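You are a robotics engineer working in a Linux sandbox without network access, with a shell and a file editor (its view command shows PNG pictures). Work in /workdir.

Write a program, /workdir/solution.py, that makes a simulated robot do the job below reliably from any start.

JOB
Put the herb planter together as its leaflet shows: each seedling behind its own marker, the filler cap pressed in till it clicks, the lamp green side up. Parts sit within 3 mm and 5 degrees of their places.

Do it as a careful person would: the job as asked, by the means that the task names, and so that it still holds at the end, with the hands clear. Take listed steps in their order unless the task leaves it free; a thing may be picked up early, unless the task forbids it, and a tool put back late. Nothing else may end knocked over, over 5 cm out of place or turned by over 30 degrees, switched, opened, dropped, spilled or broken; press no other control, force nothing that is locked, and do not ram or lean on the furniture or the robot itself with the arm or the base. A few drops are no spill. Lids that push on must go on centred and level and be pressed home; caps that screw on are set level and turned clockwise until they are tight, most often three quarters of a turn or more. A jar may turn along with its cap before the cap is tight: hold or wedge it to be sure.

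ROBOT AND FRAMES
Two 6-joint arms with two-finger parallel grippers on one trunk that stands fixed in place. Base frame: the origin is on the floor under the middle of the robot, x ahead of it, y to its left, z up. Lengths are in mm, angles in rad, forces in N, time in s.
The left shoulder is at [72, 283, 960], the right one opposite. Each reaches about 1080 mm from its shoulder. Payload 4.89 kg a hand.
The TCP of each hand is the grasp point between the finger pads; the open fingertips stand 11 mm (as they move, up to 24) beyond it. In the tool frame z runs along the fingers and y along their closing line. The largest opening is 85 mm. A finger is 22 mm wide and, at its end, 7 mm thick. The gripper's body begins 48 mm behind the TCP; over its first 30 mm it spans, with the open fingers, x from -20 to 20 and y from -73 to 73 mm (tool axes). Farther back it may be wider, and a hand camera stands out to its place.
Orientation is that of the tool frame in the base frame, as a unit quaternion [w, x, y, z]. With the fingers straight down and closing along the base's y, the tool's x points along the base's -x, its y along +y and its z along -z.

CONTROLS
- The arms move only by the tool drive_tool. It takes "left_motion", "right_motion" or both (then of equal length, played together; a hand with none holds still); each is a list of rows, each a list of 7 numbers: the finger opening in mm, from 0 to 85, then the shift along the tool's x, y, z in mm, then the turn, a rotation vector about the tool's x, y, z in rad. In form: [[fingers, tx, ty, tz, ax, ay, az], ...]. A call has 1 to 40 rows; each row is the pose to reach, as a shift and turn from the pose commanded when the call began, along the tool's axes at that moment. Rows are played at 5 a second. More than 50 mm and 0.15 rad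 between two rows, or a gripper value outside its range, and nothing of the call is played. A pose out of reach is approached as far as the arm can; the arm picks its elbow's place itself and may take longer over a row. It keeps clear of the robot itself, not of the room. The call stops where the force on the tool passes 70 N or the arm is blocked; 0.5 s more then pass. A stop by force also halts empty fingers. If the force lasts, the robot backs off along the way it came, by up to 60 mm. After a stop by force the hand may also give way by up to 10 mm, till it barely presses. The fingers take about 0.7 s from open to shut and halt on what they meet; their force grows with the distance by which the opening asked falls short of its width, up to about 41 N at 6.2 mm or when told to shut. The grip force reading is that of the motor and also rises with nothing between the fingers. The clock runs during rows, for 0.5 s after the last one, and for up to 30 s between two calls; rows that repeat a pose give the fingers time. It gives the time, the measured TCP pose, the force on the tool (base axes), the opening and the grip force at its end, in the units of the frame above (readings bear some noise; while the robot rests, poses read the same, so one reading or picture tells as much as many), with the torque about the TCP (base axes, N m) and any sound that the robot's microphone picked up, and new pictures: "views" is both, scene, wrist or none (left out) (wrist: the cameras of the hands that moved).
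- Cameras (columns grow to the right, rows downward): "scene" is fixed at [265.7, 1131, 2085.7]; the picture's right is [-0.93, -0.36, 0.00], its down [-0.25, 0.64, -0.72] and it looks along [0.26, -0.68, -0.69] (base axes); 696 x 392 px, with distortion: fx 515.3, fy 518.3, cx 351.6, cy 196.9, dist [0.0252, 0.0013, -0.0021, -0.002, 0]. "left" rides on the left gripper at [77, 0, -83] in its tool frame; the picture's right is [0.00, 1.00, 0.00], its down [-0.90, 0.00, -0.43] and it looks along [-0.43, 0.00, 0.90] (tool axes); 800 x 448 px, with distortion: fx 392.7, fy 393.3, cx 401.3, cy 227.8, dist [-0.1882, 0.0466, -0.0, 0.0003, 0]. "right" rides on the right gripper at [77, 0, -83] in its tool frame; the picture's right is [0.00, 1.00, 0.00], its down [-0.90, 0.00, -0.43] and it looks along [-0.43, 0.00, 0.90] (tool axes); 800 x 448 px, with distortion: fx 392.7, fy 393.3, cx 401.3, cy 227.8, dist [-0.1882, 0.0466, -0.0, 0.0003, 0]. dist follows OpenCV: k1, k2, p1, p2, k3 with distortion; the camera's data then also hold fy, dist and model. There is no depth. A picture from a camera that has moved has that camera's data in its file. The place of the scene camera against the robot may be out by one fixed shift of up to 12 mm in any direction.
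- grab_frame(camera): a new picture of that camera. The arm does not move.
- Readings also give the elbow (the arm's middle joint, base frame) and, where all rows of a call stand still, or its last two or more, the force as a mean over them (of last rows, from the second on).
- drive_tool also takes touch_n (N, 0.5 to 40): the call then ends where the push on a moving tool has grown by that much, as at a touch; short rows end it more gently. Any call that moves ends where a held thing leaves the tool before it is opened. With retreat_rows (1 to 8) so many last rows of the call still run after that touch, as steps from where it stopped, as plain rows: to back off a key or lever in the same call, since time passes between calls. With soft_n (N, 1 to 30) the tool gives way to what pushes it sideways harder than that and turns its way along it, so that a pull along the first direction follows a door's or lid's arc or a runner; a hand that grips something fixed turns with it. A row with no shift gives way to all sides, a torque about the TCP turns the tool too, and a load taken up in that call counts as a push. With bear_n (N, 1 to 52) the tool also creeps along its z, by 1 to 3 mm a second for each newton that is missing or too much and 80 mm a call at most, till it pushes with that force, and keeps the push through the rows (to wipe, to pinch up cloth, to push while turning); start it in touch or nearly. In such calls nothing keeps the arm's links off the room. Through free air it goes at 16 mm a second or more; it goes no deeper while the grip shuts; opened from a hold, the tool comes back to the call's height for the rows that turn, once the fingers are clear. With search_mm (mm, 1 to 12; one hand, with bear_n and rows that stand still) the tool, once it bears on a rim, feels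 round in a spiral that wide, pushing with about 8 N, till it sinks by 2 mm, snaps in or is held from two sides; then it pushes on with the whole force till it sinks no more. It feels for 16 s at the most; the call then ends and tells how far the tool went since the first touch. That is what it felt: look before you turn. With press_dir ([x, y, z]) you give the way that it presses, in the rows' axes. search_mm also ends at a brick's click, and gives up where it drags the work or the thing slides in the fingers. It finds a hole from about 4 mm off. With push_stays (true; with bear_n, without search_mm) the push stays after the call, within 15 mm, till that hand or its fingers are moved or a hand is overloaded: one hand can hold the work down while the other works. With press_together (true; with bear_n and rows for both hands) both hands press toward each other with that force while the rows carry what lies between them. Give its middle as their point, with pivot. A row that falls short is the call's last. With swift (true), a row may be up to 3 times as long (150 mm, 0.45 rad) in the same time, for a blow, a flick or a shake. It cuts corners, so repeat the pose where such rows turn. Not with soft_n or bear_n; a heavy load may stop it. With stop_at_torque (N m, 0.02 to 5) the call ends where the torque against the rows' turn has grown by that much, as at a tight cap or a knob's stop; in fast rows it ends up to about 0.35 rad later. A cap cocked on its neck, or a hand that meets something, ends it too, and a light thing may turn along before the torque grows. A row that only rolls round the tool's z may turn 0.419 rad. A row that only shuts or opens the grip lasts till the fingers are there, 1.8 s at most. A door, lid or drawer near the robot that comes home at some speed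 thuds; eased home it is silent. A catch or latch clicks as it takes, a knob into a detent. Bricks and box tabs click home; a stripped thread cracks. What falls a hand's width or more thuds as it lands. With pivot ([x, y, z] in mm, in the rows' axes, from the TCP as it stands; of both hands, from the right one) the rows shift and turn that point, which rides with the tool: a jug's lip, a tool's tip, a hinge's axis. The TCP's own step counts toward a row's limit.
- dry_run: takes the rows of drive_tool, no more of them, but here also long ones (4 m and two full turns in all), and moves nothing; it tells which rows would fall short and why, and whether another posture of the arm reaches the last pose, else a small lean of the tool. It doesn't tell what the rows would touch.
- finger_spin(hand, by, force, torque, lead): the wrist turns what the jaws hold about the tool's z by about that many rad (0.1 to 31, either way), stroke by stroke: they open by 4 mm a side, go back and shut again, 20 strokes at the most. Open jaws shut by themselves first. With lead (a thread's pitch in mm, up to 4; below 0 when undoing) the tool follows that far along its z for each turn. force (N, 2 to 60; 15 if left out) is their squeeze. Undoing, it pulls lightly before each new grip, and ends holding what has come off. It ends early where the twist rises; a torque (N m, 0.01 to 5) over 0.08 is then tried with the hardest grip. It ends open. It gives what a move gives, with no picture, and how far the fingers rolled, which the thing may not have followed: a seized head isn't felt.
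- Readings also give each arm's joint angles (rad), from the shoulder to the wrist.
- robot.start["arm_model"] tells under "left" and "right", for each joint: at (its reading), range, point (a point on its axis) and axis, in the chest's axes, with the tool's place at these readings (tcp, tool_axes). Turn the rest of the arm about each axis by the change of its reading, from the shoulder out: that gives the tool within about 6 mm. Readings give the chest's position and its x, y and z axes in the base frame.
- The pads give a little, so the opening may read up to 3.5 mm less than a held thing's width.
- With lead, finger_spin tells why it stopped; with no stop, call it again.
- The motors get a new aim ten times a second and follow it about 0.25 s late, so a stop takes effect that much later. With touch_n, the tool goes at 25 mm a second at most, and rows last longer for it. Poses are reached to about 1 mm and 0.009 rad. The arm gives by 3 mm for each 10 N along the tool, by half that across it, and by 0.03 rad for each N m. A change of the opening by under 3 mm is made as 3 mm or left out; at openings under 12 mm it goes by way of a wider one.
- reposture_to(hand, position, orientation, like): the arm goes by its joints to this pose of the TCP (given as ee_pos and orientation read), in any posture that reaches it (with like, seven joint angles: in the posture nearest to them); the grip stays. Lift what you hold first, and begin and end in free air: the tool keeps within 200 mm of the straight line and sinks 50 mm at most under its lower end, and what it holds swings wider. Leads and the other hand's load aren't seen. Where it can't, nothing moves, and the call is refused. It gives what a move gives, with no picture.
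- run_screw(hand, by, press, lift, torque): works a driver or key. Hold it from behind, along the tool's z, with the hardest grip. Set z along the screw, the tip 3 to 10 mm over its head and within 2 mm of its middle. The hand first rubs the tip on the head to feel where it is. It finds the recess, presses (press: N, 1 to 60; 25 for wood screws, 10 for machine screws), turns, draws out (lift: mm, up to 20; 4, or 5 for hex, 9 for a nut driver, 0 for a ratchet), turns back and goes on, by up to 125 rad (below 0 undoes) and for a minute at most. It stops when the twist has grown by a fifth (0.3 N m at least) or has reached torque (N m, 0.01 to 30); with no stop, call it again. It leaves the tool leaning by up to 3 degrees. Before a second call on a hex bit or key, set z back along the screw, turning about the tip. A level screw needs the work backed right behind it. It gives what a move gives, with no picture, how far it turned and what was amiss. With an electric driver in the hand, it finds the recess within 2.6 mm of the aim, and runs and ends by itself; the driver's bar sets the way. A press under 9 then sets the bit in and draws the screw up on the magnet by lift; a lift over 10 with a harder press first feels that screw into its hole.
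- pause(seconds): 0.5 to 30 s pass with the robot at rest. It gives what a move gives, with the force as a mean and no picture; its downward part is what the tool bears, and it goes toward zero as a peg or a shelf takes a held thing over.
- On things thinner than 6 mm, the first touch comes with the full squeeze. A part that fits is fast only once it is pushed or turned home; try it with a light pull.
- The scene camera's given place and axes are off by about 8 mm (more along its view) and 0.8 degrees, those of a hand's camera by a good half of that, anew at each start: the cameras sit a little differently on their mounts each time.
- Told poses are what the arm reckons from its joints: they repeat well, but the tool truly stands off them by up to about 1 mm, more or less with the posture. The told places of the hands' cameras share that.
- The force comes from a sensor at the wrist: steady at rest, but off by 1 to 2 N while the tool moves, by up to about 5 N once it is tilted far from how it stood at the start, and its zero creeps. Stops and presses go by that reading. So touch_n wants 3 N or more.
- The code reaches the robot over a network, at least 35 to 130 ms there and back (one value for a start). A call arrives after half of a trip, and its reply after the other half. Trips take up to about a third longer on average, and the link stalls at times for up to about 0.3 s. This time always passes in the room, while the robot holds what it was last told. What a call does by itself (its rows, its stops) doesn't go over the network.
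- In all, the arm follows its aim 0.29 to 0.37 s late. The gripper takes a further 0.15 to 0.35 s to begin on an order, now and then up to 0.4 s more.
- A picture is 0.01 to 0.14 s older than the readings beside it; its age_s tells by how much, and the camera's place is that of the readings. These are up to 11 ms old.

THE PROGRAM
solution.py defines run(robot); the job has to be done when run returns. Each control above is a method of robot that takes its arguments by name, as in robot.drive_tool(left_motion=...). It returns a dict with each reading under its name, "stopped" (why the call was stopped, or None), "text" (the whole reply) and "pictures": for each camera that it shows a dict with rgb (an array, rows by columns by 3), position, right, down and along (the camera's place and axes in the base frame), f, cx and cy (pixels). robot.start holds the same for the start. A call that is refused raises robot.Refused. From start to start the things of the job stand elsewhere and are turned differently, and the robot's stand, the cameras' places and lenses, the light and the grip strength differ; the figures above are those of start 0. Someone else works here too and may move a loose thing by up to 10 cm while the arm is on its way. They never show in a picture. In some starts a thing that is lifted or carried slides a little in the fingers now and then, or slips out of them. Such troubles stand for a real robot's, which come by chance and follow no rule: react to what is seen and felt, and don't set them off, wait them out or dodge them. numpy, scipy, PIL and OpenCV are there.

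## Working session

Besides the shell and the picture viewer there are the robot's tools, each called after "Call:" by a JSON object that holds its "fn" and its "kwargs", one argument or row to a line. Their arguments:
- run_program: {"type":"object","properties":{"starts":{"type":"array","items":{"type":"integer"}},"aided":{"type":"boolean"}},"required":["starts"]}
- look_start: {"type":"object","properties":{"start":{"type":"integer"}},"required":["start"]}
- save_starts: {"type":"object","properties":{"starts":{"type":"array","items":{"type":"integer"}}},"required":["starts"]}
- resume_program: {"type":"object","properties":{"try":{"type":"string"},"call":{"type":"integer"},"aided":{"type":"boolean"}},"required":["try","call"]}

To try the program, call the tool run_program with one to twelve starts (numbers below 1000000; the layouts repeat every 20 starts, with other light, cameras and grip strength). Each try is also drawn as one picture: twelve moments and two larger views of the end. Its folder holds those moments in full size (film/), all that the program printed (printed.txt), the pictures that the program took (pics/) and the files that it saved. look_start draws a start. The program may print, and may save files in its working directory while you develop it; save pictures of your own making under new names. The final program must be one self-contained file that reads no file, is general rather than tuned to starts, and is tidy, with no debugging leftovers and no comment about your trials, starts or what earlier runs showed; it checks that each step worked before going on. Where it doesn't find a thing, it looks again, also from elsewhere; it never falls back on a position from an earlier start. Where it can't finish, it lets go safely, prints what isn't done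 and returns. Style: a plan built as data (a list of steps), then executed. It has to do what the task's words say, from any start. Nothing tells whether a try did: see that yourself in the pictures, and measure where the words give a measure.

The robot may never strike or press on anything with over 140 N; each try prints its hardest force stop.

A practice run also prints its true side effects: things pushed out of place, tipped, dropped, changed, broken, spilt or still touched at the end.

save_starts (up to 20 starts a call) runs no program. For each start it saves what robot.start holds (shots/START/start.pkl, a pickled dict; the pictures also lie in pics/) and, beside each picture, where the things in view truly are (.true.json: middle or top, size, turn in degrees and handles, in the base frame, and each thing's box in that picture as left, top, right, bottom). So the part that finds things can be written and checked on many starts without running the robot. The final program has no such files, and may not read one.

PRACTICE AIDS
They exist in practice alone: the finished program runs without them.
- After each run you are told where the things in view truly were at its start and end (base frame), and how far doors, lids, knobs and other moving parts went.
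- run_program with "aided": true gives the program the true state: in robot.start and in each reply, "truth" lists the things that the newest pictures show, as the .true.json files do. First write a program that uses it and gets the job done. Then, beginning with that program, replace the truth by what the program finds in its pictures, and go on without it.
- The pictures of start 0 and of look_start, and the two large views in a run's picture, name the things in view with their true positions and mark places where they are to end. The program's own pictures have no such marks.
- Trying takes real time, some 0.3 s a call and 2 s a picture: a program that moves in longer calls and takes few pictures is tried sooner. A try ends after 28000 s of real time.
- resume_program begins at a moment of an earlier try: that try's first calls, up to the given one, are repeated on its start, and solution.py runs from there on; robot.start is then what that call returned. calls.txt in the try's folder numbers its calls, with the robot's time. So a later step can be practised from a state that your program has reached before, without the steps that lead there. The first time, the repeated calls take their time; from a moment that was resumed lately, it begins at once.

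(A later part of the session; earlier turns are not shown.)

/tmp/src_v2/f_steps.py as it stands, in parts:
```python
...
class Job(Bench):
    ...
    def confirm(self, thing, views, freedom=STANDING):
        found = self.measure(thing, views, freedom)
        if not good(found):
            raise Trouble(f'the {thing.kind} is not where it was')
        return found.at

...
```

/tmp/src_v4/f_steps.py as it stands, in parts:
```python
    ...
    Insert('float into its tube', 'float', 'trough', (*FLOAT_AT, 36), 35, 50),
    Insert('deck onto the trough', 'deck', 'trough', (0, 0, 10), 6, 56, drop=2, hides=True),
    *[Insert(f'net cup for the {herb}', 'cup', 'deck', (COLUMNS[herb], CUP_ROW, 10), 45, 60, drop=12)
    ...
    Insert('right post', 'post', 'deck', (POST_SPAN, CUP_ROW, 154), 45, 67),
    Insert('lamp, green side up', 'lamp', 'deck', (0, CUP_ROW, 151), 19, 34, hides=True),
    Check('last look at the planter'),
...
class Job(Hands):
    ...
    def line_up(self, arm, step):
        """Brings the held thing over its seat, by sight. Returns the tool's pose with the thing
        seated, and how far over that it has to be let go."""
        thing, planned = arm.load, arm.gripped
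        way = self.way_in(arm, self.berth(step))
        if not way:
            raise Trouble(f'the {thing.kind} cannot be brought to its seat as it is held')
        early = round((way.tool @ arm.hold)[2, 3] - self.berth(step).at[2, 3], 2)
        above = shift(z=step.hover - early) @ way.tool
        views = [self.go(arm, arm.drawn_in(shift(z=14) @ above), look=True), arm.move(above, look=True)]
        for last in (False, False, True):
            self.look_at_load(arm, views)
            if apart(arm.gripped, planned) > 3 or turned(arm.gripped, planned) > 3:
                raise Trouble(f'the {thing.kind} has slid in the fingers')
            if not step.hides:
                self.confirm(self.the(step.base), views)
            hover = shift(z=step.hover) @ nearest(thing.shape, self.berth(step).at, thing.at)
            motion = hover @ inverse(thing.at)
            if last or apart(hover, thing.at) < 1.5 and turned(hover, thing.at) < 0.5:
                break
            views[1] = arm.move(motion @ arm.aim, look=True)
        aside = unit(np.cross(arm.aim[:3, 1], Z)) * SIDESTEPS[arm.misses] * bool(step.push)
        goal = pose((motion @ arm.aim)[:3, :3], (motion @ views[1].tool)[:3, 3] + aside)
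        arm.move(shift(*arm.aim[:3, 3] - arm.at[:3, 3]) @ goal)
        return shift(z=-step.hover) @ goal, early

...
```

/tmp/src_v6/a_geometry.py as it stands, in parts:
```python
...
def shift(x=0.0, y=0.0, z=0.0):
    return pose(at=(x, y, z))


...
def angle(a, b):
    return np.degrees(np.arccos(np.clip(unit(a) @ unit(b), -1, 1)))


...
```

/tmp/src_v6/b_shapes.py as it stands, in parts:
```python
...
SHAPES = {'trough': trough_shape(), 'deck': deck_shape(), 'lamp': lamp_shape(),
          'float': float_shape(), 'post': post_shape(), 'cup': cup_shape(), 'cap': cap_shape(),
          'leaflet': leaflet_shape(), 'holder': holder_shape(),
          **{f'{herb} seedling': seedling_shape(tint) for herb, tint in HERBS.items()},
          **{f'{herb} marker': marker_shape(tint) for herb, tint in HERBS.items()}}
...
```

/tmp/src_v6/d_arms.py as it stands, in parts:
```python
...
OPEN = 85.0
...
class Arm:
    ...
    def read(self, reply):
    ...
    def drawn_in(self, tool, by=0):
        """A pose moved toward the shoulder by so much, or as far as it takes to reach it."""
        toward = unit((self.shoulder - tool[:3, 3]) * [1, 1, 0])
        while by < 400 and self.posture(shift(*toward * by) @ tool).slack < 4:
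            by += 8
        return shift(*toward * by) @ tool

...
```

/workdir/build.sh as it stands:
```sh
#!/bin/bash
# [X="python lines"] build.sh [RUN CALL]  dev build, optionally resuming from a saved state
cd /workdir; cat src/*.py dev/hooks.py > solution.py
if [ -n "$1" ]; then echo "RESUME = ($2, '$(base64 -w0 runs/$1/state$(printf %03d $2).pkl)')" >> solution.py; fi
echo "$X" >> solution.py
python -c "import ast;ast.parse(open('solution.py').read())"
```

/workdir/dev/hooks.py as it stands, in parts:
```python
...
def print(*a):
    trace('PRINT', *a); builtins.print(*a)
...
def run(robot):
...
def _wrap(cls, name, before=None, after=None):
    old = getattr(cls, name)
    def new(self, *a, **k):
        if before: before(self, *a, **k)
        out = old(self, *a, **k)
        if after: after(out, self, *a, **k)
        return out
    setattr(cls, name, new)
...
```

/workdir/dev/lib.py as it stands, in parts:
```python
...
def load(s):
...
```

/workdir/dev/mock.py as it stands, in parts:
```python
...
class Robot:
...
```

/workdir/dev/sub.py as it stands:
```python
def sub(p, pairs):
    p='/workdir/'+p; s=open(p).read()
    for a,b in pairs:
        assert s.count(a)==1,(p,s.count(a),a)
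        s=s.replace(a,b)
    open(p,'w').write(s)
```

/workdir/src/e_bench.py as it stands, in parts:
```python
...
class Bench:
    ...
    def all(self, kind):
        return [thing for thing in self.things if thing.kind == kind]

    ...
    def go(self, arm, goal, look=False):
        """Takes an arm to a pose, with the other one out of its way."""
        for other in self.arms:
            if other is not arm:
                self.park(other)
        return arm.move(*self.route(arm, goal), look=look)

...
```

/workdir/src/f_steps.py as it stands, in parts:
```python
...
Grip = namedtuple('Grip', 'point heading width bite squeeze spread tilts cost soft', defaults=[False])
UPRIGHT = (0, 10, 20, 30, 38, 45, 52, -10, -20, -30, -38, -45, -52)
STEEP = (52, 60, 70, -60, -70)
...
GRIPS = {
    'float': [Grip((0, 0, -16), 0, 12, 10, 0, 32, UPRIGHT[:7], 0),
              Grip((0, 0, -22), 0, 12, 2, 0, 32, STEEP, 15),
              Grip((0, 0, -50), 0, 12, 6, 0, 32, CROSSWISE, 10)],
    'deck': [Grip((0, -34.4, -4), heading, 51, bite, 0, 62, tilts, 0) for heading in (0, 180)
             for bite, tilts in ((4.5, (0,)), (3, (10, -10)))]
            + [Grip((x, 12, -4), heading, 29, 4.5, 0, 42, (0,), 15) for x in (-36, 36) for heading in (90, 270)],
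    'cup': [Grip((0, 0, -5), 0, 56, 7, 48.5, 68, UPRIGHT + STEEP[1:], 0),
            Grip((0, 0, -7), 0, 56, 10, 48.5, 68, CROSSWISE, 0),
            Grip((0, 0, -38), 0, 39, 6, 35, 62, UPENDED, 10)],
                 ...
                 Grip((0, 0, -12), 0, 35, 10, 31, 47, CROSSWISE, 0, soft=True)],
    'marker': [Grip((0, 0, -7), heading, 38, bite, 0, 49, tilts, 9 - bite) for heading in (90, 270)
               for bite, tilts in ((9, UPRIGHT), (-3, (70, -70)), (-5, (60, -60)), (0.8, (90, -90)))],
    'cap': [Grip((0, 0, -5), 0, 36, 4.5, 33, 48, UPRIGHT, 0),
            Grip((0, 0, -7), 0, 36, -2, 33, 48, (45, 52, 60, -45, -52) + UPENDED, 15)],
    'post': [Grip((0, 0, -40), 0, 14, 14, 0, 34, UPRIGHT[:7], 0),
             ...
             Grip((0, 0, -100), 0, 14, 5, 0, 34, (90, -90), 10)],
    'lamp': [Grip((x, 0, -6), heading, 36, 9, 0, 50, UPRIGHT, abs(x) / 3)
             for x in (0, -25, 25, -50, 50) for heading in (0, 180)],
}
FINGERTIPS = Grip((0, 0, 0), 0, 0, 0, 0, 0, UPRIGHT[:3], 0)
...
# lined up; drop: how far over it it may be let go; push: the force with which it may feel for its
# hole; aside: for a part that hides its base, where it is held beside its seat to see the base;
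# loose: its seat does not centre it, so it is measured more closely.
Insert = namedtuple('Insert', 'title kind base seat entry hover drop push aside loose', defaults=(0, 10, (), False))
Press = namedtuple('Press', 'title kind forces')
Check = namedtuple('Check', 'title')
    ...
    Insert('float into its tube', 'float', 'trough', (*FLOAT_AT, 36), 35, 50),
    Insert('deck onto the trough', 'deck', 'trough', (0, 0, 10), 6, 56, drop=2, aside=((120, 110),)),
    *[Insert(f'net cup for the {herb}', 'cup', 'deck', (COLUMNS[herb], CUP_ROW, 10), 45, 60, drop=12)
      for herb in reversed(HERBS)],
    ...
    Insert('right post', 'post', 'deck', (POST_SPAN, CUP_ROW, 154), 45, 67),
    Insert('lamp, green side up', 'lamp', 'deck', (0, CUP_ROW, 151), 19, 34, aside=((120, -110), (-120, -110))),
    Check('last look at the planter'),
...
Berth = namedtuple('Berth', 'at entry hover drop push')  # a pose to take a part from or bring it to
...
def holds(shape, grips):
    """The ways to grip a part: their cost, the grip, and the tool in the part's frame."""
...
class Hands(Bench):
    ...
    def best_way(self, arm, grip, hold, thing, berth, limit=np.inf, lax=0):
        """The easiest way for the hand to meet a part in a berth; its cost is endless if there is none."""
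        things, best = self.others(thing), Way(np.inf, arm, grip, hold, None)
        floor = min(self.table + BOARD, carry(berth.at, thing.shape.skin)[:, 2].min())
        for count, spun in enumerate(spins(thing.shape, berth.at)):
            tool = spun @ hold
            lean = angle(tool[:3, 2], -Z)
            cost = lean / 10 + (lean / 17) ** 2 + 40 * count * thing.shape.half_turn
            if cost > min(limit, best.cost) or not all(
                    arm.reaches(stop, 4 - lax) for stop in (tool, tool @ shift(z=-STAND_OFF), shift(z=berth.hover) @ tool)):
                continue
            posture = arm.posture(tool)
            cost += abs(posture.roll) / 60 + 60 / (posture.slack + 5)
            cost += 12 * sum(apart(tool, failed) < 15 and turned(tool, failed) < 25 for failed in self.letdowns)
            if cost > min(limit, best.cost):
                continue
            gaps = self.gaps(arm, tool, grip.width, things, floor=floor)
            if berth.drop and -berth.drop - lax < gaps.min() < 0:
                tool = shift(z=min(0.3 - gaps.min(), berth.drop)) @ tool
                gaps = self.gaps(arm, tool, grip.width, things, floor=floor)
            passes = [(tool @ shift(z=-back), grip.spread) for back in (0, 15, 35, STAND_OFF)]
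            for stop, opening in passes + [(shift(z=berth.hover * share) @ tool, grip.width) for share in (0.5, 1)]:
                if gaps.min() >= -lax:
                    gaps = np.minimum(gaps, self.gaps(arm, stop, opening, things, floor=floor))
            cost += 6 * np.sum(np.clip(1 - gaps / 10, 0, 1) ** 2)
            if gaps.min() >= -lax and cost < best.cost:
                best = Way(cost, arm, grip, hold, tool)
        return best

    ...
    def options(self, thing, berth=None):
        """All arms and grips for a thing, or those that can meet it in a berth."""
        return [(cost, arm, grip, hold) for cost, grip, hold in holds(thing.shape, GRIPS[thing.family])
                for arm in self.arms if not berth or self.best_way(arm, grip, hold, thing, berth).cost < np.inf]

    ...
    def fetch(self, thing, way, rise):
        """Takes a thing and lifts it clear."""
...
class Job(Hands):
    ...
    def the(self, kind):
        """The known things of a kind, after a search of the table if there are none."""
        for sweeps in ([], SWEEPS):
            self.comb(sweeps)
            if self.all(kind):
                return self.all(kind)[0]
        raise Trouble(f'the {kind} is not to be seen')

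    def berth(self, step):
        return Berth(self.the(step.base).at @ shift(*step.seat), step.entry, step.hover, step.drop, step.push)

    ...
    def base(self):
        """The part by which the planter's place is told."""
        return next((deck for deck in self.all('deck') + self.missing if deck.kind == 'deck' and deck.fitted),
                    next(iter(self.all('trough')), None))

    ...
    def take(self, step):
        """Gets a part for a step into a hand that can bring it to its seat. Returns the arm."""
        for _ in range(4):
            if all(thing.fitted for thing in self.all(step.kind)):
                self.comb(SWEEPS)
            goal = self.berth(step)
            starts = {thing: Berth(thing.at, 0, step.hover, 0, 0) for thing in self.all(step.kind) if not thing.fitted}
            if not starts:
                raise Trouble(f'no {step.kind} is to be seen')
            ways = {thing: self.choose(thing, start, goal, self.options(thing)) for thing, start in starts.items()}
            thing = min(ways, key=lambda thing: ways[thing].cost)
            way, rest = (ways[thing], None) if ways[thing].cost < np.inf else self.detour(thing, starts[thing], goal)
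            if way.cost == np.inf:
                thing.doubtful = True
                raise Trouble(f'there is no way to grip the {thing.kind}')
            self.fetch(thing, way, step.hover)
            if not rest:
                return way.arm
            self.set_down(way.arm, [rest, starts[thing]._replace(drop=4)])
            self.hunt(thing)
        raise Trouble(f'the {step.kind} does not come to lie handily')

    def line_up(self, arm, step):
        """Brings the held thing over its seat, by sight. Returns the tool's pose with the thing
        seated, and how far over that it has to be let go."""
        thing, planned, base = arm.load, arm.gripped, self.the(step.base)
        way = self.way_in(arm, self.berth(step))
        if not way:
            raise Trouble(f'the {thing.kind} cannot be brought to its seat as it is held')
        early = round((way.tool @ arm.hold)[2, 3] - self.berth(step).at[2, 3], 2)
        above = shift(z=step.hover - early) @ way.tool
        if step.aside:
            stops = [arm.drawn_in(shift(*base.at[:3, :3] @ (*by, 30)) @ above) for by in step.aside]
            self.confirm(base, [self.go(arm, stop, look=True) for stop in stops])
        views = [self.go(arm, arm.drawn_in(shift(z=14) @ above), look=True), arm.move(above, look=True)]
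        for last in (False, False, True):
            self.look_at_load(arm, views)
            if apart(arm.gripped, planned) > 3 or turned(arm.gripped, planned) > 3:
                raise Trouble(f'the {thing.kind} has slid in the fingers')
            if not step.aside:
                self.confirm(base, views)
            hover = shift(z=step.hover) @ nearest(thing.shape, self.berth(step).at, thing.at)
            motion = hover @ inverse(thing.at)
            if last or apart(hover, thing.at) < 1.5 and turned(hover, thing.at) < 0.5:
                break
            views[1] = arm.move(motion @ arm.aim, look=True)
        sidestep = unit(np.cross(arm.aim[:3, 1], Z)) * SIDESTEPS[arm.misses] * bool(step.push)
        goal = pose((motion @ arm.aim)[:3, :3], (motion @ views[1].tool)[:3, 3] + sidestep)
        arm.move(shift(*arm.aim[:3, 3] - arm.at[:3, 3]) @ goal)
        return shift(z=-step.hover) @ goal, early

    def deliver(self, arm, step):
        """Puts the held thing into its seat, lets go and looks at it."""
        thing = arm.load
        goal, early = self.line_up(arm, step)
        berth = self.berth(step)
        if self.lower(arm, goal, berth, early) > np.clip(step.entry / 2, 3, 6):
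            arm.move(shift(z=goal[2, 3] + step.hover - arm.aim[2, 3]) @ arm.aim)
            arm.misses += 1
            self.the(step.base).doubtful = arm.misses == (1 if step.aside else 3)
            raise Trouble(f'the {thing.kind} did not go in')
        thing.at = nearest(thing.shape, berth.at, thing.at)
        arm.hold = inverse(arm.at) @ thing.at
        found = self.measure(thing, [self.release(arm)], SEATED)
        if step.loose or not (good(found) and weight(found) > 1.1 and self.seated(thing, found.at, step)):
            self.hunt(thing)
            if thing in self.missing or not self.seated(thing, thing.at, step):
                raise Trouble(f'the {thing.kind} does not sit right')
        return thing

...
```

```bash
cd /workdir; cp -r src /tmp/src_v7; PYTHONPATH=dev python3 - <<'EOF'
from sub import sub
sub('src/f_steps.py', [
("""    'deck': [Grip((0, -34.4, -4), heading, 51, bite, 0, 62, tilts, 0) for heading in (0, 180)
             for bite, tilts in ((4.5, (0,)), (3, (10, -10)))]
            + [Grip((x, 12, -4), heading, 29, 4.5, 0, 42, (0,), 15) for x in (-36, 36) for heading in (90, 270)],
    'cup': [Grip((0, 0, -5), 0, 56, 7, 48.5, 68, UPRIGHT + STEEP[1:], 0),
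""",
"""    'deck': [*[Grip((x, 12, -8), heading, width, bite, 0, width + 12, tilts, cost)
               for x in (-36, 36) for heading in (90, 270) for width, bite, tilts, cost in (
                   (30, 11, (0,), 0), (30, 5, (0,), 15), (33, 8, (14, -14), 15), (36, 4, (26, -26), 30))],
             *[Grip((0, -34.4, -4), heading, 51, 4.5, 0, 62, (0,), 40) for heading in (0, 180)]],
    'cup': [*[Grip((0, 0, -5), 0, 56, bite, 48.5, 68, UPRIGHT + STEEP[1:], 30 - 2 * bite) for bite in (15, 11, 7)],
"""),
("""    'marker': [Grip((0, 0, -7), heading, 38, bite, 0, 49, tilts, 9 - bite) for heading in (90, 270)
               for bite, tilts in ((9, UPRIGHT), (-3, (70, -70)), (-5, (60, -60)), (0.8, (90, -90)))],
    'cap': [Grip((0, 0, -5), 0, 36, 4.5, 33, 48, UPRIGHT, 0),
""",
"""    'marker': [Grip((0, 0, -7), heading, 38, bite, 0, 49, tilts, 28 - 2 * bite) for heading in (90, 270)
               for bite, tilts in ((14, UPRIGHT), (9, UPRIGHT), (-3, (70, -70)), (-5, (60, -60)), (0.8, (90, -90)))],
    'cap': [Grip((0, 0, -5), 0, 36, 6.3, 33, 48, UPRIGHT[:1], 0),
            Grip((0, 0, -5), 0, 36, 4.5, 33, 48, UPRIGHT, 6),
"""),
("""    'lamp': [Grip((x, 0, -6), heading, 36, 9, 0, 50, UPRIGHT, abs(x) / 3)
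             for x in (0, -25, 25, -50, 50) for heading in (0, 180)],
""",
"""    'lamp': [Grip((x, 0, -6), heading, 36, bite, 0, 50, UPRIGHT, abs(x) / 3 + 27 - 1.5 * bite)
             for bite in (18, 9) for x in (0, -25, 25, -50, 50) for heading in (0, 180)],
"""),
("""# hole; aside: for a part that hides its base, where it is held beside its seat to see the base;
# loose: its seat does not centre it, so it is measured more closely.
Insert = namedtuple('Insert', 'title kind base seat entry hover drop push aside loose', defaults=(0, 10, (), False))
""",
"""# hole; hides: it hides its base from the hand that holds it; loose: its seat does not centre it,
# so it is measured more closely.
Insert = namedtuple('Insert', 'title kind base seat entry hover drop push hides loose', defaults=(0, 10, False, False))
"""),
("drop=2, aside=((120, 110),)),", "drop=2, hides=True),"),
("45, 60, drop=12)", "45, 60, drop=16)"),
("19, 34, aside=((120, -110), (-120, -110))),", "19, 34, hides=True),"),
("""        if step.aside:
            stops = [arm.drawn_in(shift(*base.at[:3, :3] @ (*by, 30)) @ above) for by in step.aside]
            self.confirm(base, [self.go(arm, stop, look=True) for stop in stops])
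""", ""),
("            if not step.aside:\n", "            if not step.hides:\n"),
("(1 if step.aside else 3)", "(2 if step.hides else 3)"),
("""            self.fetch(thing, way, step.hover)
            if not rest:
""", """            if step.hides and not rest:
                self.preview(step, thing, way)
            self.fetch(thing, way, step.hover)
            if not rest:
"""),
("""    def line_up(self, arm, step):
""", """    def preview(self, step, thing, way):
        \"\"\"Measures a step's base with the empty hand, from over the pose that it is going to have.\"\"\"
        arm, tool = way.arm, self.best_way(way.arm, way.grip, way.hold, thing, self.berth(step)).tool
        arm.opening = OPEN
        self.confirm(self.the(step.base), [self.go(arm, arm.drawn_in(shift(z=rise) @ tool), look=True)
                                           for rise in (130, 60)])

    def line_up(self, arm, step):
"""),
])
EOF
cat dev/mocks.sh; sed -n 1,200p dev/mock.py
```

```text
#!/bin/bash
# mocks.sh "args" "args" ...
export OMP_NUM_THREADS=1 OPENBLAS_NUM_THREADS=1
printf '%s\n' "$@" | xargs -P2 -I{} sh -c 'python /workdir/dev/mock.py {} 2>&1 | grep -v "planter is done" | uniq -c | cut -c1-220 | tail -${N:-12}'
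"""mock.py LAYOUT [seed] [slip=kind] [move=kind] [lean=deg] [yaw=deg]: kinematic stand-in for the robot"""
import sys, glob, json, os
MOCK=True
layout=int(sys.argv[1]); opts=dict(a.split('=') for a in sys.argv[2:])
TRACE='/tmp/mock_'+'_'.join(sys.argv[1:]).replace(' ','')+'.txt'
exec(compile(''.join(open(f).read() for f in sorted(glob.glob('/workdir/src/*.py'))),'src','exec'),globals())
cv2.setNumThreads(1)
rng=np.random.default_rng(int(opts.get('seed',0)))
NAMES={'planter trough':'trough','water-level float':'float','planter deck':'deck','net cup':'cup','lamp post':'post','grow lamp':'lamp','filler cap':'cap'}
T={}
for f in sorted(glob.glob(f'/workdir/shots/{layout}/pics/*.true.json')):
    for t in json.load(open(f))['things']: T[(t['name'],tuple(t['centre']))]=t
world=[]
for t in T.values():
    k=NAMES.get(t['name'],t['name'])
    if k not in SHAPES: continue
    if t['tilt']>20: at=shift(*t['centre'][:2],750)@SHAPES[k].resting(turn(X,77),float(opts.get('yaw',90)))
    else: at=shift(*t['centre'][:2],t['foot_top_z'][0]+SHAPES[k].height)@turn(Z,t['yaw'])
    world.append(Thing(k,at))
trough=[t for t in world if t.kind=='trough'][0]
if 'cup' in opts:
    c=max((t for t in world if t.kind=='cup'),key=lambda t:t.at[0,3]); c.at=shift(*map(float,opts['cup'].split(',')),750)@c.shape.resting(turn(X,float(opts.get('cuplean',0))),float(opts.get('yaw',90)))
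world.append(Thing('leaflet',shift(1030,trough.at[1,3],750)@turn(Z,-90)))
def seats(kind):
    return [trough.at@shift(z=10*(s.base=='deck'))@shift(*s.seat) for s in PLAN if isinstance(s,Insert) and s.kind==kind]
def support(t):
    """height by which it is over what carries it"""
    for s in seats(t.kind):
        if np.hypot(*(t.at-s)[:2,3])<4 and t.at[2,2]>0.98: return t.at[2,3]-s[2,3]
    if t.home is not None and np.hypot(*(t.at-t.home)[:2,3])<4 and angle(t.at[:3,2],t.home[:3,2])<5: return t.at[2,3]-t.home[2,3]
    return t.skin[:,2].min()-750
for t in world: t.home=t.at
def scatter(t,centre,radius,lean):
    for _ in range(500):
        xy=centre[:2]+rng.uniform(-radius,radius,2)
        at=shift(*xy,750)@t.shape.resting(turn(X,lean),rng.uniform(0,360) if t.shape.skin[:,0].max()<100 else np.degrees(np.arctan2(t.at[1,0],t.at[0,0]))+rng.uniform(-10,10))
        skin=carry(at,t.shape.skin)
        if skin[:,0].min()>610 and all(o.distance(skin,10).min()>3 for o in world if o is not t): t.at=t.home=at; print('MOCK put',t.kind,at[:3,3],at[:3,2]); return
        radius+=0.2
def fit(views,kind,guess,freedom,things=(),reach=3.0,frame=None,calibrate=False):
    shape=SHAPES[kind]; count=0
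    if np.allclose(views[0].tool,np.eye(4)):
        tool=views[0].arm.at; S=np.diag([1,np.linalg.norm(guess[1,:3]),1,1]); g=inverse(S)@guess
        vs=[copy(v) for v in views]
        for v in vs: v.tool=tool
        f=_mockfit(vs,kind,tool@g,freedom,things,reach)
        return f._replace(at=inverse(tool)@f.at@inverse(g)@guess)
    for v in views:
        e=placed_edges(v,shape,guess); count+=e[3]@v.shows(e[0],[Thing(kind,guess),*things])
    g=Thing(kind,guess)
    for t in world:
        if t.kind==kind and np.linalg.norm(t.middle-g.middle)<2*reach+2:
            at=nearest(shape,t.at,guess)
            if turned(at,guess)<16: return Fit(shift(*rng.normal(0,0.15,3))@at,0.9*count/(count+3),0.9,count,np.eye(4))
    return Fit(guess,0.2,0.1 if shape.patches else 0.7,count,np.eye(4))
_mockfit=fit
def search(views,shape,stances,low,high,step,most=8):
    out=[]
    for t in world:
        if t.shape is shape and (t.middle[:2]>low).all() and (t.middle[:2]<high).all() and any(v.covers(t.skin) for v in views):
            for s in stances:
                m=Thing(t.kind,s).middle
                if abs(m[2]-t.middle[2])<7 and turned(nearest(shape,t.at,s),s)<11: out.append(shift(*(t.middle-m)[:2])@s); break
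    return out
class Robot:
    class Refused(Exception): pass
    def __init__(s):
        s.at={'left':shift(684,340,1060)@DOWN,'right':shift(531,-178,1096)@DOWN}; s.w={'left':85.,'right':85.}; s.held={'left':None,'right':None}; s.t=0; s.hits=set(); s.lifted=0
        s.start=s.reply()
    def reply(s,side=None,stopped=None,**k):
        o=dict(stopped=stopped,time_s=s.t,pictures={},**k)
        for a,at in s.at.items():
            x,y,z,w=Rotation.from_matrix(at[:3,:3]).as_quat()
            o.update({a+'_orientation':[w,x,y,z],a+'_ee_pos':at[:3,3].round(1),a+'_grip_width':s.w[a],a+'_contact_force':0,a+'_finger_force':2*bool(s.held[a])})
        if side:
            e=s.at[side]@LENS
            o['pictures'][side]=dict(rgb=np.full((448,800,3),128,np.uint8),f=392.7,fy=393.3,cx=401.3,cy=227.8,dist=[-0.1882,0.0466,0,0,0],right=e[:3,0],down=e[:3,1],along=e[:3,2])
        return o
    def grab_frame(s,camera): return s.reply(camera)
    def drive_tool(s,views='none',touch_n=None,bear_n=None,search_mm=None,press_dir=None,**m):
        (key,rows),=m.items(); side=key.split('_')[0]; base=s.at[side]; stopped=None; extra={}
        arm=[a for a in _state['bench'].arms if a.side==side][0]
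        assert 1<=len(rows)<=40
        poses=[base]+[base@shift(*r[1:4])@twist(r[4:]) for r in rows]
        for a,b in zip(poses,poses[1:]):
            if apart(a,b)>50 or np.radians(turned(a,b))>0.15: raise s.Refused('row too long %.1f %.1f'%(apart(a,b),turned(a,b)))
        ask=rows[0][0]
        if s.held[side] and ask>s.w[side]+1:
            t=s.held[side][0]; s.held[side]=None; h=support(t); t.at=shift(z=-h)@t.at; t.home=t.at
            if h>13: print('MOCK let fall',t.kind,h)
        if not s.held[side]:
            w=ask
            if ask<s.w[side]-3 and arm.grip:
                for t in world:
                    pts=box_points((-11,0,fingertip(ask)-30),(11,0,fingertip(ask)),1.5); ys=np.arange(0,s.w[side]/2,0.25)
                    if t.distance(carry(base,pts),50).min()>45: continue
                    if t.kind=='deck' and arm.grip.width in (51,29): s.held[side]=(t,inverse(base)@t.at); w=arm.grip.width; s.lifted=0; break
                    out=[[y for y in ys if t.distance(carry(base,pts+sg*y*Y),3,opaque=True).min()<0.1] for sg in (-1,1)]
                    if all(out) and out[0][-1]+out[1][-1]>ask:
                        w_=out[0][-1]+out[1][-1]; t.at=shift(*base[:3,1]*(out[1][-1]-out[0][-1])/-2)@t.at
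                        s.held[side]=(t,inverse(base)@t.at); w=ask+0.6 if 'seedling' in t.kind else min(w_,max(ask+3,w_-5)) if t.kind=='cup' else w_; s.lifted=0; break
            s.w[side]=w
        for p in poses[1:]:
            s.t+=0.2; was=s.at[side]; s.at[side]=p
            if arm.posture(p).slack<-1: print('MOCK out of reach',side,p[:3,3],arm.posture(p).slack)
            if s.held[side]:
                t,h=s.held[side]; t.at=p@h; s.lifted+=apart(was,p)
                if support(t)<-0.2 and touch_n:
                    s.at[side]=shift(z=-support(t))@p; t.at=s.at[side]@h; stopped='changed as was asked'; break
                if opts.get('slip') and opts['slip'] in t.kind and s.lifted>float(opts.get('after',90)):
                    opts.pop('slip'); s.held[side]=None; s.w[side]=ask
                    scatter(t,t.middle,40,float(opts.get('lean',(t.shape.lies or [0])[0]))); stopped='stopped: the held thing left the tool'; break
            elif opts.get('move') and 'STATE' in open(TRACE).read() and (tgt:=_state.get('target')) and opts['move'] in tgt.kind:
                t=min((t for t in world if t.kind==opts.get('what',tgt.kind)),key=lambda t:apart(t.at,tgt.at)); opts.pop('move'); scatter(t,t.middle,70,0 if 0 in t.shape.stands or not t.shape.lies else t.shape.lies[0])
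            hand=carry(p,np.vstack(hand_points(round(s.w[side]))))
            cap=[t for t in world if t.kind=='cap'][0]
            if touch_n and s.w[side]==0 and cap.distance(hand).min()<0: stopped='changed as was asked'; break
            load=s.held[side][0] if s.held[side] else None
            for t in world:
                if t is load or t.kind=='cap' and s.w[side]==0: continue
                d=min(t.distance(hand).min(),t.distance(arm.posture(p).bones,70).min()-55)
                if load and not any(np.hypot(*(load.at-q)[:2,3])<4 for q in seats(load.kind)+[load.home]): d=min(d,t.distance(load.skin).min())
                if d<-0.5 and (t.kind,load and load.kind) not in s.hits and not (t.kind=='deck' and arm.grip and arm.grip.width in (51,29)) and not (arm.grip and t.distance(carry(p,[[0,0,15]]))[0]<12):
                    s.hits.add((t.kind,load and load.kind)); print('MOCK hit',side,t.kind,load and load.kind,'%.1f'%d,p[:3,3])
        if bear_n and s.w[side]==0 and bear_n>25: extra['heard']='snap'
        s.t+=0.5
        return s.reply(side if views!='none' else None,stopped,**extra)
exec(compile(open('/workdir/dev/hooks.py').read(),'hooks','exec'),globals())
_wrap(Hands,'fetch',lambda self,thing,*a:_state.update(target=thing))
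r=Robot(); run(r)
bad=[t.kind for t in world if seats(t.kind) and not any(sits(t.shape,t.at,s) for s in seats(t.kind))]
builtins.print('==',sys.argv[1:],'BAD' if bad else 'ok',bad,'robot %.0f s cpu %.0f s calls %d views %d'%(r.t,time.process_time()-_t0,_state['calls'],len(_views)))
```

```bash
cd /workdir; sed -i 's/arm.grip.width in (51,29)/arm.grip in GRIPS["deck"]/g' dev/mock.py; python3 - <<'EOF'
import json,glob
for l in range(20):
    for f in sorted(glob.glob(f'/workdir/shots/{l}/pics/*.true.json')):
        t=[t for t in json.load(open(f))['things'] if t['name']=='planter trough']
        if t: print(l,t[0]['centre'][1],end='; '); break
EOF
echo; dev/mocks.sh 0 1; grep -h "FETCH\|LOWERED\|PRINT" /tmp/mock_0.txt /tmp/mock_1.txt | cut -c1-190
```

```text
0 0.0; 1 50.0; 2 50.0; 3 100.0; 4 -50.0; 5 150.0; 6 0.0; 7 50.0; 8 50.0; 9 100.0; 10 0.0; 11 0.0; 12 -50.0; 13 50.0; 14 100.0; 15 0.0; 16 50.0; 17 100.0; 18 -50.0; 19 50.0; 
      1 == ['1'] ok [] robot 653 s cpu 58 s calls 287 views 120
      1 MOCK let fall cup 13.52507748797791
      1 == ['0'] ok [] robot 715 s cpu 72 s calls 304 views 127
   2.5   67 FETCH float [ 820.2  -420.1   864.05] right cost 2.6 ((0, 0, -16), 0, 12, 10) tilt 0 slack 153 roll -35
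   3.7  101 LOWERED float left -0.3 early 0.0 side [-0.04 -0.03] tool [-0.  0. -1.] roll 1
   4.1  108 FETCH deck [ 790.2  -254.86  779.89] right cost 6.7 ((36, 12, -8), 90, 30, 11) tilt 0 slack 139 roll 87
   4.9  135 LOWERED deck left 0.2 early 0.0 side [-0.05  0.01] tool [ 0.  0. -1.] roll -18
  17.1  138 FETCH cup [675.14 280.01 812.89] left cost 24.6 ((0, 0, -5), 0, 56, 7) tilt 0 slack 290 roll -44
  18.5  171 LOWERED cup left -0.0 early 3.3 side [-0.04 -0.02] tool [-0.  0. -1.] roll -5
  24.5  174 FETCH cup [749.86 279.93 813.03] left cost 23.9 ((0, 0, -5), 0, 56, 7) tilt 0 slack 217 roll -44
  25.7  200 LOWERED cup left 0.0 early 3.3 side [0.03 0.02] tool [-0.  0. -1.] roll -25
  40.3  203 FETCH cup [967.03 277.2  779.63] left cost 47.1 ((0, 0, -7), 0, 56, 10) tilt 77 slack 19 roll -7
  41.5  231 LOWERED cup left -0.5 early 0.0 side [-0.03  0.01] tool [-0.  0. -1.] roll -124
  47.6  250 FETCH cup [642.08 -13.25 779.  ] left cost 39.6 ((0, 0, -5), 0, 56, 11) tilt 30 slack 247 roll -119
  48.9  293 LOWERED cup left 0.1 early 13.5 side [ 0.06 -0.04] tool [ 0.25 -0.43 -0.87] roll -47
  48.9  293 PRINT MOCK let fall cup 13.52507748797791
  50.7  295 FETCH sage seedling [674.99 205.01 825.78] left cost 5.8 ((0, 0, -8), 0, 35, 7) tilt 0 slack 267 roll 7
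  51.9  324 LOWERED sage seedling left 0.2 early 0.0 side [0.02 0.02] tool [-0.  0. -1.] roll 1
  53.8  343 FETCH dill seedling [749.93 204.85 825.9 ] left cost 6.6 ((0, 0, -8), 0, 35, 7) tilt 0 slack 196 roll 7
  55.0  372 LOWERED dill seedling left 0.1 early 0.0 side [ 0.   -0.04] tool [-0.  0. -1.] roll -25
  56.8  390 FETCH mint seedling [824.8  204.85 826.  ] left cost 8.0 ((0, 0, -8), 0, 35, 7) tilt 0 slack 124 roll 6
  57.9  419 LOWERED mint seedling left 0.1 early 0.0 side [ 0.02 -0.06] tool [-0.  0. -1.] roll -20
  59.1  443 FETCH sage marker [675.22 359.81 810.23] left cost 5.7 ((0, 0, -7), 90, 38, 14) tilt 0 slack 305 roll -7
  60.1  475 LOWERED sage marker left -0.1 early 0.0 side [-0.04 -0.06] tool [ 0. -0. -1.] roll 17
  60.3  478 FETCH dill marker [750.2  360.12 810.04] left cost 3.5 ((0, 0, -7), 90, 38, 14) tilt 0 slack 230 roll -6
  61.1  503 LOWERED dill marker left 0.1 early 0.0 side [0.05 0.02] tool [ 0. -0. -1.] roll 22
  61.2  505 FETCH mint marker [824.95 360.22 810.29] left cost 4.0 ((0, 0, -7), 90, 38, 14) tilt 0 slack 155 roll -6
  62.2  532 LOWERED mint marker left -0.0 early 0.0 side [-0.03  0.05] tool [ 0. -0. -1.] roll 26
  62.8  535 FETCH cap [ 905.27 -416.8   777.05] right cost 7.8 ((0, 0, -5), 0, 36, 6.3) tilt 0 slack 79 roll -66
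  64.1  570 LOWERED cap left -0.3 early 0.0 side [ 0.03 -0.  ] tool [-0.  0. -1.] roll 47
  66.5  586 FETCH post [ 664.82 -420.    957.1 ] right cost 7.9 ((0, 0, -40), 0, 14, 14) tilt 20 slack 376 roll -2
  67.7  617 LOWERED post left 0.1 early 0.0 side [-0.03  0.09] tool [ 0.3   0.17 -0.94] roll 2
  68.0  619 FETCH post [ 734.81 -419.94  957.06] right cost 1.0 ((0, 0, -40), 0, 14, 14) tilt 0 slack 218 roll -4
  69.0  646 LOWERED post left 0.3 early 0.0 side [0.03 0.02] tool [-0.  0. -1.] roll 3
  69.8  658 FETCH lamp [ 790.1  -367.18  785.9 ] right cost 13.7 ((0, 0, -6), 0, 36, 18) tilt 10 slack 147 roll 6
  70.8  690 LOWERED lamp left -0.0 early 0.0 side [ 0.01 -0.04] tool [-0.    0.17 -0.98] roll -108
  72.1  715 PRINT The planter is done.
   2.5   66 FETCH float [ 820.2  -370.1   864.05] right cost 5.1 ((0, 0, -16), 0, 12, 10) tilt 10 slack 182 roll -40
   3.7  101 LOWERED float left 0.1 early 0.0 side [ 0.03 -0.05] tool [ 0.15  0.09 -0.98] roll -2
   4.0  108 FETCH deck [ 790.2  -204.86  779.89] right cost 7.0 ((36, 12, -8), 90, 30, 11) tilt 0 slack 126 roll 83
   4.8  136 LOWERED deck left 0.0 early 0.0 side [ 0.01 -0.02] tool [-0. -0. -1.] roll -21
  18.4  139 FETCH cup [675.14 330.01 812.89] left cost 23.7 ((0, 0, -5), 0, 56, 7) tilt 0 slack 300 roll 41
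  19.9  173 LOWERED cup left 0.0 early 3.4 side [ 0.02 -0.08] tool [ 0.  0. -1.] roll 7
  29.4  175 FETCH cup [749.86 329.93 813.03] left cost 23.7 ((0, 0, -5), 0, 56, 7) tilt 0 slack 225 roll 41
  30.6  204 LOWERED cup left -0.0 early 3.6 side [-0.01 -0.01] tool [ 0.  0. -1.] roll -28
  34.5  207 FETCH cup [1013.85  384.97  804.98] left cost 29.0 ((0, 0, -5), 0, 56, 7) tilt 10 slack 12 roll -6
  35.7  232 LOWERED cup left 0.1 early 4.7 side [ 0.   -0.01] tool [ 0.12 -0.12 -0.98] roll -34
  36.9  235 FETCH sage seedling [675.08 255.03 826.05] left cost 5.7 ((0, 0, -8), 0, 35, 7) tilt 0 slack 282 roll 3
  38.0  262 LOWERED sage seedling left 0.0 early 0.0 side [ 0.   -0.06] tool [-0.  0. -1.] roll -3
  39.8  281 FETCH dill seedling [750.16 254.99 825.96] left cost 6.3 ((0, 0, -8), 0, 35, 7) tilt 0 slack 209 roll 3
  40.9  310 LOWERED dill seedling left 0.1 early 0.0 side [ 0.01 -0.04] tool [-0.  0. -1.] roll -28
  42.6  327 FETCH mint seedling [824.86 254.53 825.83] left cost 6.8 ((0, 0, -8), 0, 35, 7) tilt 0 slack 136 roll 2
  43.8  357 LOWERED mint seedling left -0.1 early 0.0 side [-0.09 -0.  ] tool [-0.  0. -1.] roll -23
  44.9  382 FETCH sage marker [675.2  410.12 810.04] left cost 5.8 ((0, 0, -7), 90, 38, 14) tilt 0 slack 308 roll -12
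  46.0  413 LOWERED sage marker left 0.2 early 0.0 side [-0.01  0.  ] tool [-0.  0. -1.] roll 13
  46.1  416 FETCH dill marker [749.95 410.22 810.29] left cost 3.5 ((0, 0, -7), 90, 38, 14) tilt 0 slack 232 roll -10
  46.9  441 LOWERED dill marker left -0.3 early 0.0 side [ 0.08 -0.02] tool [-0.  0. -1.] roll 18
  47.0  443 FETCH mint marker [825.27 410.2  810.05] left cost 3.9 ((0, 0, -7), 90, 38, 14) tilt 0 slack 157 roll -9
  48.0  470 LOWERED mint marker left -0.2 early 0.0 side [-0.01  0.04] tool [-0.  0. -1.] roll 23
  48.7  473 FETCH cap [ 904.82 -367.    777.1 ] right cost 7.9 ((0, 0, -5), 0, 36, 6.3) tilt 0 slack 78 roll -69
  50.0  508 LOWERED cap left 0.3 early 0.0 side [0.04 0.03] tool [-0.  0. -1.] roll 43
  52.6  524 FETCH post [ 664.81 -369.94  957.06] right cost 8.9 ((0, 0, -40), 0, 14, 14) tilt 20 slack 372 roll -8
  53.8  554 LOWERED post left 0.3 early 0.0 side [0.03 0.03] tool [ 0.3   0.17 -0.94] roll -1
  54.2  557 FETCH post [ 735.1  -370.18  956.9 ] right cost 1.2 ((0, 0, -40), 0, 14, 14) tilt 0 slack 216 roll 7
  55.1  584 LOWERED post left 0.3 early 0.0 side [ 0.08 -0.08] tool [ 0.  0. -1.] roll -0
  56.0  596 FETCH lamp [ 789.93 -317.18  786.26] right cost 14.1 ((0, 0, -6), 0, 36, 18) tilt 10 slack 143 roll 2
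  57.1  627 LOWERED lamp left -0.0 early 0.0 side [ 0.03 -0.  ] tool [ 0.    0.17 -0.98] roll -111
  58.3  653 PRINT The planter is done.
```

```bash
cd /workdir; cat > /tmp/dbg.py <<'EOF'
import re,sys
src=open('/workdir/dev/mock.py').read()
src=src.replace("r=Robot(); run(r)","""
def _dbg(self,step):
    if step.kind=='cup':
        goal=self.berth(step)
        for thing in self.all('cup'):
            if thing.fitted: continue
            start=Berth(thing.at,0,step.hover,0,0)
            for cost,arm,grip,hold in self.options(thing):
                tilt=angle(hold[:3,2],-Z)
                if arm.side=='left' and tilt<25 and grip.width==56:
                    a=self.best_way(arm,grip,hold,thing,start); b=self.best_way(arm,grip,hold,thing,goal)
                    builtins.print(thing.at[:3,3].round(),grip.bite,'tilt %.0f'%tilt,cost,'take %.1f put %.1f'%(a.cost,b.cost))
        builtins.print([ (g.bite,round(angle(h[:3,2],-Z))) for _,g,h in holds(SHAPES['cup'],GRIPS['cup'])])
        sys.exit()
_wrap(Job,'take',_dbg)
r=Robot(); run(r)""")
exec(src)
EOF
python3 /tmp/dbg.py 1 | head -60
```

```text
[675. 330. 813.] 15 tilt 0 0 take 0.9 put inf
[675. 330. 813.] 15 tilt 10 0 take 2.4 put inf
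[675. 330. 813.] 15 tilt 20 0 take 4.2 put inf
[675. 330. 813.] 15 tilt 10 3 take 2.2 put inf
[675. 330. 813.] 15 tilt 20 3 take 4.1 put inf
[675. 330. 813.] 11 tilt 0 8 take 0.9 put inf
[675. 330. 813.] 11 tilt 10 8 take 2.4 put inf
[675. 330. 813.] 11 tilt 20 8 take 4.2 put inf
[675. 330. 813.] 11 tilt 10 11 take 2.2 put inf
[675. 330. 813.] 11 tilt 20 11 take 4.1 put inf
[675. 330. 813.] 7 tilt 0 16 take 0.9 put 6.8
[675. 330. 813.] 7 tilt 10 16 take 2.4 put 7.7
[675. 330. 813.] 7 tilt 20 16 take 4.2 put inf
[675. 330. 813.] 7 tilt 10 19 take 2.2 put 9.4
[675. 330. 813.] 7 tilt 20 19 take 4.2 put inf
[750. 330. 813.] 15 tilt 0 0 take 0.9 put inf
[750. 330. 813.] 15 tilt 10 0 take 2.4 put inf
[750. 330. 813.] 15 tilt 20 0 take 4.3 put inf
[750. 330. 813.] 15 tilt 10 3 take 2.3 put inf
[750. 330. 813.] 15 tilt 20 3 take 4.2 put inf
[750. 330. 813.] 11 tilt 0 8 take 0.9 put inf
[750. 330. 813.] 11 tilt 10 8 take 2.4 put inf
[750. 330. 813.] 11 tilt 20 8 take 4.3 put inf
[750. 330. 813.] 11 tilt 10 11 take 2.3 put inf
[750. 330. 813.] 11 tilt 20 11 take 4.2 put inf
[750. 330. 813.] 7 tilt 0 16 take 0.9 put 6.8
[750. 330. 813.] 7 tilt 10 16 take 2.4 put 7.7
[750. 330. 813.] 7 tilt 20 16 take 4.5 put inf
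[750. 330. 813.] 7 tilt 10 19 take 2.3 put 9.4
[750. 330. 813.] 7 tilt 20 19 take 4.3 put inf
[1014.  385.  805.] 15 tilt 0 0 take inf put inf
[1014.  385.  805.] 15 tilt 10 0 take inf put inf
[1014.  385.  805.] 15 tilt 20 0 take 4.6 put inf
[1014.  385.  805.] 15 tilt 10 3 take inf put inf
[1014.  385.  805.] 15 tilt 20 3 take 7.1 put inf
[1014.  385.  805.] 11 tilt 0 8 take inf put inf
[1014.  385.  805.] 11 tilt 10 8 take 5.1 put inf
[1014.  385.  805.] 11 tilt 20 8 take 4.5 put inf
[1014.  385.  805.] 11 tilt 10 11 take inf put inf
[1014.  385.  805.] 11 tilt 20 11 take 7.0 put inf
[1014.  385.  805.] 7 tilt 0 16 take inf put 6.8
[1014.  385.  805.] 7 tilt 10 16 take 5.0 put 7.7
[1014.  385.  805.] 7 tilt 20 16 take 4.5 put inf
[1014.  385.  805.] 7 tilt 10 19 take inf put 9.4
[1014.  385.  805.] 7 tilt 20 19 take 7.0 put inf
[(15, 0), (15, 10), (15, 20), (15, 30), (15, 38), (15, 45), (15, 52), (15, 10), (15, 20), (15, 30), (15, 38), (15, 45), (15, 52), (15, 60), (15, 70), (15, 60), (15, 70), (11, 0), (11, 10), (11, 20), (11, 30), (11, 38), (11, 45), (11, 52), (11, 10), (11, 20), (11, 30), (11, 38), (11, 45), (11, 52), (11, 60), (11, 70), (11, 60), (11, 70), (7, 0), (7, 10), (7, 20), (7, 30), (7, 38), (7, 45), (7, 52), (7, 10), (7, 20), (7, 30), (7, 38), (7, 45), (7, 52), (7, 60), (7, 70), (7, 60), (7, 70), (10, 77), (10, 90), (10, 105), (10, 77), (10, 90), (10, 105), (6, 120), (6, 135), (6, 120), (6, 135)]
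```

```bash
cd /workdir; PYTHONPATH=dev python3 - <<'EOF'
from sub import sub
sub('src/f_steps.py', [
("""            gaps = self.gaps(arm, tool, grip.width, things, floor=floor)
            if berth.drop and -berth.drop - lax < gaps.min() < 0:
                tool = shift(z=min(0.3 - gaps.min(), berth.drop)) @ tool
                gaps = self.gaps(arm, tool, grip.width, things, floor=floor)
""", """            gaps, drop = self.gaps(arm, tool, grip.width, things, floor=floor), berth.drop
            for _ in range(4):
                if drop and -drop - lax < gaps.min() < 0:
                    rise = min(0.3 - gaps.min(), drop)
                    tool, drop = shift(z=rise) @ tool, drop - rise
                    gaps = self.gaps(arm, tool, grip.width, things, floor=floor)
"""),
])
EOF
sed -i 's/if h>13: print/if h>17: print/' dev/mock.py; dev/mocks.sh 0 5 4 19; grep -h "FETCH\|LOWERED\|PRINT" /tmp/mock_{0,5,4,19}.txt | grep "cup\|deck\|lamp\|PRINT" | cut -c1-190
```

```text
      1 == ['5'] ok [] robot 645 s cpu 39 s calls 287 views 120
      1 == ['0'] ok [] robot 715 s cpu 117 s calls 304 views 127
      1 == ['4'] ok [] robot 712 s cpu 114 s calls 304 views 127
      1 == ['19'] ok [] robot 657 s cpu 39 s calls 287 views 120
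   4.0  108 FETCH deck [ 790.2  -254.86  779.89] right cost 6.7 ((36, 12, -8), 90, 30, 11) tilt 0 slack 139 roll 87
   4.8  135 LOWERED deck left 0.2 early 0.0 side [-0.05  0.01] tool [ 0.  0. -1.] roll -18
   7.7  138 FETCH cup [675.14 280.01 812.89] left cost 8.6 ((0, 0, -5), 0, 56, 15) tilt 0 slack 292 roll -44
   9.1  171 LOWERED cup left -0.0 early 11.2 side [-0.04 -0.02] tool [-0.  0. -1.] roll -5
  10.9  174 FETCH cup [749.86 279.93 813.03] left cost 8.0 ((0, 0, -5), 0, 56, 15) tilt 0 slack 218 roll -44
  12.1  200 LOWERED cup left 0.0 early 11.3 side [0.03 0.02] tool [-0.  0. -1.] roll -25
  85.7  202 FETCH cup [967.03 277.2  779.63] left cost 34.2 ((0, 0, -7), 0, 56, 10) tilt 77 slack 19 roll -7
  86.7  231 LOWERED cup left -0.5 early 0.0 side [-0.03  0.01] tool [-0.  0. -1.] roll -124
  92.2  250 FETCH cup [642.09 -13.25 779.  ] left cost 26.9 ((0, 0, -5), 0, 56, 15) tilt 38 slack 245 roll -119
  93.6  293 LOWERED cup left 0.1 early 14.7 side [-0.04  0.  ] tool [ 0.44 -0.44 -0.79] roll -30
 114.5  658 FETCH lamp [ 790.1  -367.18  785.9 ] right cost 13.7 ((0, 0, -6), 0, 36, 18) tilt 10 slack 147 roll 6
 115.6  689 LOWERED lamp left -0.0 early 0.0 side [ 0.01 -0.04] tool [-0.    0.17 -0.98] roll -108
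 116.8  715 PRINT The planter is done.
   4.3  119 FETCH deck [ 790.2  -104.86  779.89] left cost 7.3 ((-36, 12, -8), 90, 30, 11) tilt 0 slack 61 roll 118
   5.1  147 LOWERED deck left 0.0 early 0.0 side [-0.03  0.07] tool [-0.  0. -1.] roll 8
   8.4  150 FETCH cup [673.14 433.01 812.89] left cost 7.0 ((0, 0, -5), 0, 56, 15) tilt 0 slack 310 roll 31
   9.6  176 LOWERED cup left 0.1 early 11.4 side [-0. -0.] tool [ 0.  0. -1.] roll 0
  12.3  178 FETCH cup [747.86 434.93 813.03] left cost 7.6 ((0, 0, -5), 0, 56, 15) tilt 0 slack 234 roll 33
  13.5  207 LOWERED cup left -0.0 early 11.5 side [-0.07 -0.06] tool [ 0.  0. -1.] roll -35
  14.9  209 FETCH cup [962.85 280.97 804.98] left cost 10.4 ((0, 0, -5), 0, 56, 15) tilt 10 slack 52 roll 0
  16.1  234 LOWERED cup left 0.0 early 12.4 side [-0.04  0.02] tool [ 0.12 -0.12 -0.98] roll -42
  37.0  597 FETCH lamp [ 789.93 -217.18  786.26] left cost 18.8 ((0, 0, -6), 0, 36, 18) tilt 20 slack 16 roll 34
  37.9  627 LOWERED lamp left 0.1 early 0.0 side [-0.    0.02] tool [ 0.   -0.34 -0.94] roll -86
  38.9  645 PRINT The planter is done.
   4.1  108 FETCH deck [ 803.2  -304.86  779.89] right cost 6.6 ((36, 12, -8), 90, 30, 11) tilt 0 slack 136 roll 91
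   4.9  136 LOWERED deck left 0.2 early 0.0 side [ 0.02 -0.01] tool [ 0. -0. -1.] roll -15
   8.1  138 FETCH cup [675.14 230.01 812.89] right cost 8.3 ((0, 0, -5), 0, 56, 15) tilt 0 slack 26 roll 7
   9.4  164 LOWERED cup left -0.1 early 11.1 side [ 0.06 -0.02] tool [ 0.  0. -1.] roll 3
  11.2  167 FETCH cup [749.86 229.93 813.03] left cost 8.4 ((0, 0, -5), 0, 56, 15) tilt 0 slack 207 roll -40
  12.7  200 LOWERED cup left 0.0 early 11.3 side [0.05 0.03] tool [-0.  0. -1.] roll -21
  85.7  202 FETCH cup [934.03 280.2  779.63] left cost 30.0 ((0, 0, -7), 0, 56, 10) tilt 77 slack 46 roll 0
  86.4  224 LOWERED cup left -0.1 early 0.0 side [-0.    0.02] tool [ 0.  0. -1.] roll 89
  89.8  248 FETCH cup [907.17 307.27 779.59] left cost 26.6 ((0, 0, -5), 0, 56, 15) tilt 38 slack 78 roll 75
  91.1  284 LOWERED cup left 0.0 early 15.0 side [0.04 0.02] tool [ 0.44 -0.44 -0.79] roll -26
 111.8  662 FETCH lamp [ 804.1  -417.18  785.9 ] right cost 6.8 ((0, 0, -6), 0, 36, 18) tilt 0 slack 181 roll 10
 112.7  693 LOWERED lamp left 0.3 early 0.0 side [-0.04 -0.06] tool [ 0.  0. -1.] roll -107
 113.6  712 PRINT The planter is done.
   4.0  108 FETCH deck [ 790.2  -204.86  779.89] right cost 7.0 ((36, 12, -8), 90, 30, 11) tilt 0 slack 126 roll 83
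   4.8  136 LOWERED deck left 0.0 early 0.0 side [ 0.01 -0.02] tool [-0. -0. -1.] roll -21
   8.4  139 FETCH cup [663.14 329.01 812.89] left cost 7.8 ((0, 0, -5), 0, 56, 15) tilt 0 slack 313 roll 41
   9.9  172 LOWERED cup left 0.0 early 11.3 side [ 0.02 -0.08] tool [ 0.  0. -1.] roll 7
  12.5  175 FETCH cup [737.86 333.93 813.03] left cost 7.9 ((0, 0, -5), 0, 56, 15) tilt 0 slack 239 roll 41
  13.8  204 LOWERED cup left -0.0 early 11.5 side [-0.01 -0.01] tool [ 0.  0. -1.] roll -28
  15.3  206 FETCH cup [812.85 337.97 812.98] left cost 7.9 ((0, 0, -5), 0, 56, 15) tilt 0 slack 165 roll 41
  16.6  236 LOWERED cup left -0.0 early 10.9 side [-0.02 -0.02] tool [ 0.  0. -1.] roll -33
  37.0  600 FETCH lamp [ 789.93 -317.18  786.26] right cost 14.1 ((0, 0, -6), 0, 36, 18) tilt 10 slack 143 roll 2
  38.1  631 LOWERED lamp left -0.0 early 0.0 side [ 0.03 -0.  ] tool [ 0.    0.17 -0.98] roll -111
  39.3  657 PRINT The planter is done.
```

```bash
cd /workdir; PYTHONPATH=dev python3 - <<'EOF'
from sub import sub
sub('src/f_steps.py', [
("""    'cup': [*[Grip((0, 0, -5), 0, 56, bite, 48.5, 68, UPRIGHT + STEEP[1:], 30 - 2 * bite) for bite in (15, 11, 7)],
""", """    'cup': [Grip((0, 0, -5), 0, 56, 15, 48.5, 68, UPRIGHT, 0),
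            Grip((0, 0, -5), 0, 56, 7, 48.5, 68, UPRIGHT + STEEP[1:], 16),
"""),
("""abs(x) / 3 + 27 - 1.5 * bite)
             for bite in (18, 9) for""", """abs(x) / 3 + 34 - 2 * bite)
             for bite in (17, 9) for"""),
])
EOF
X="STOP='sage seedling'; LIMIT=700" ./build.sh 041_start201 65
```

```text
(no output)
```

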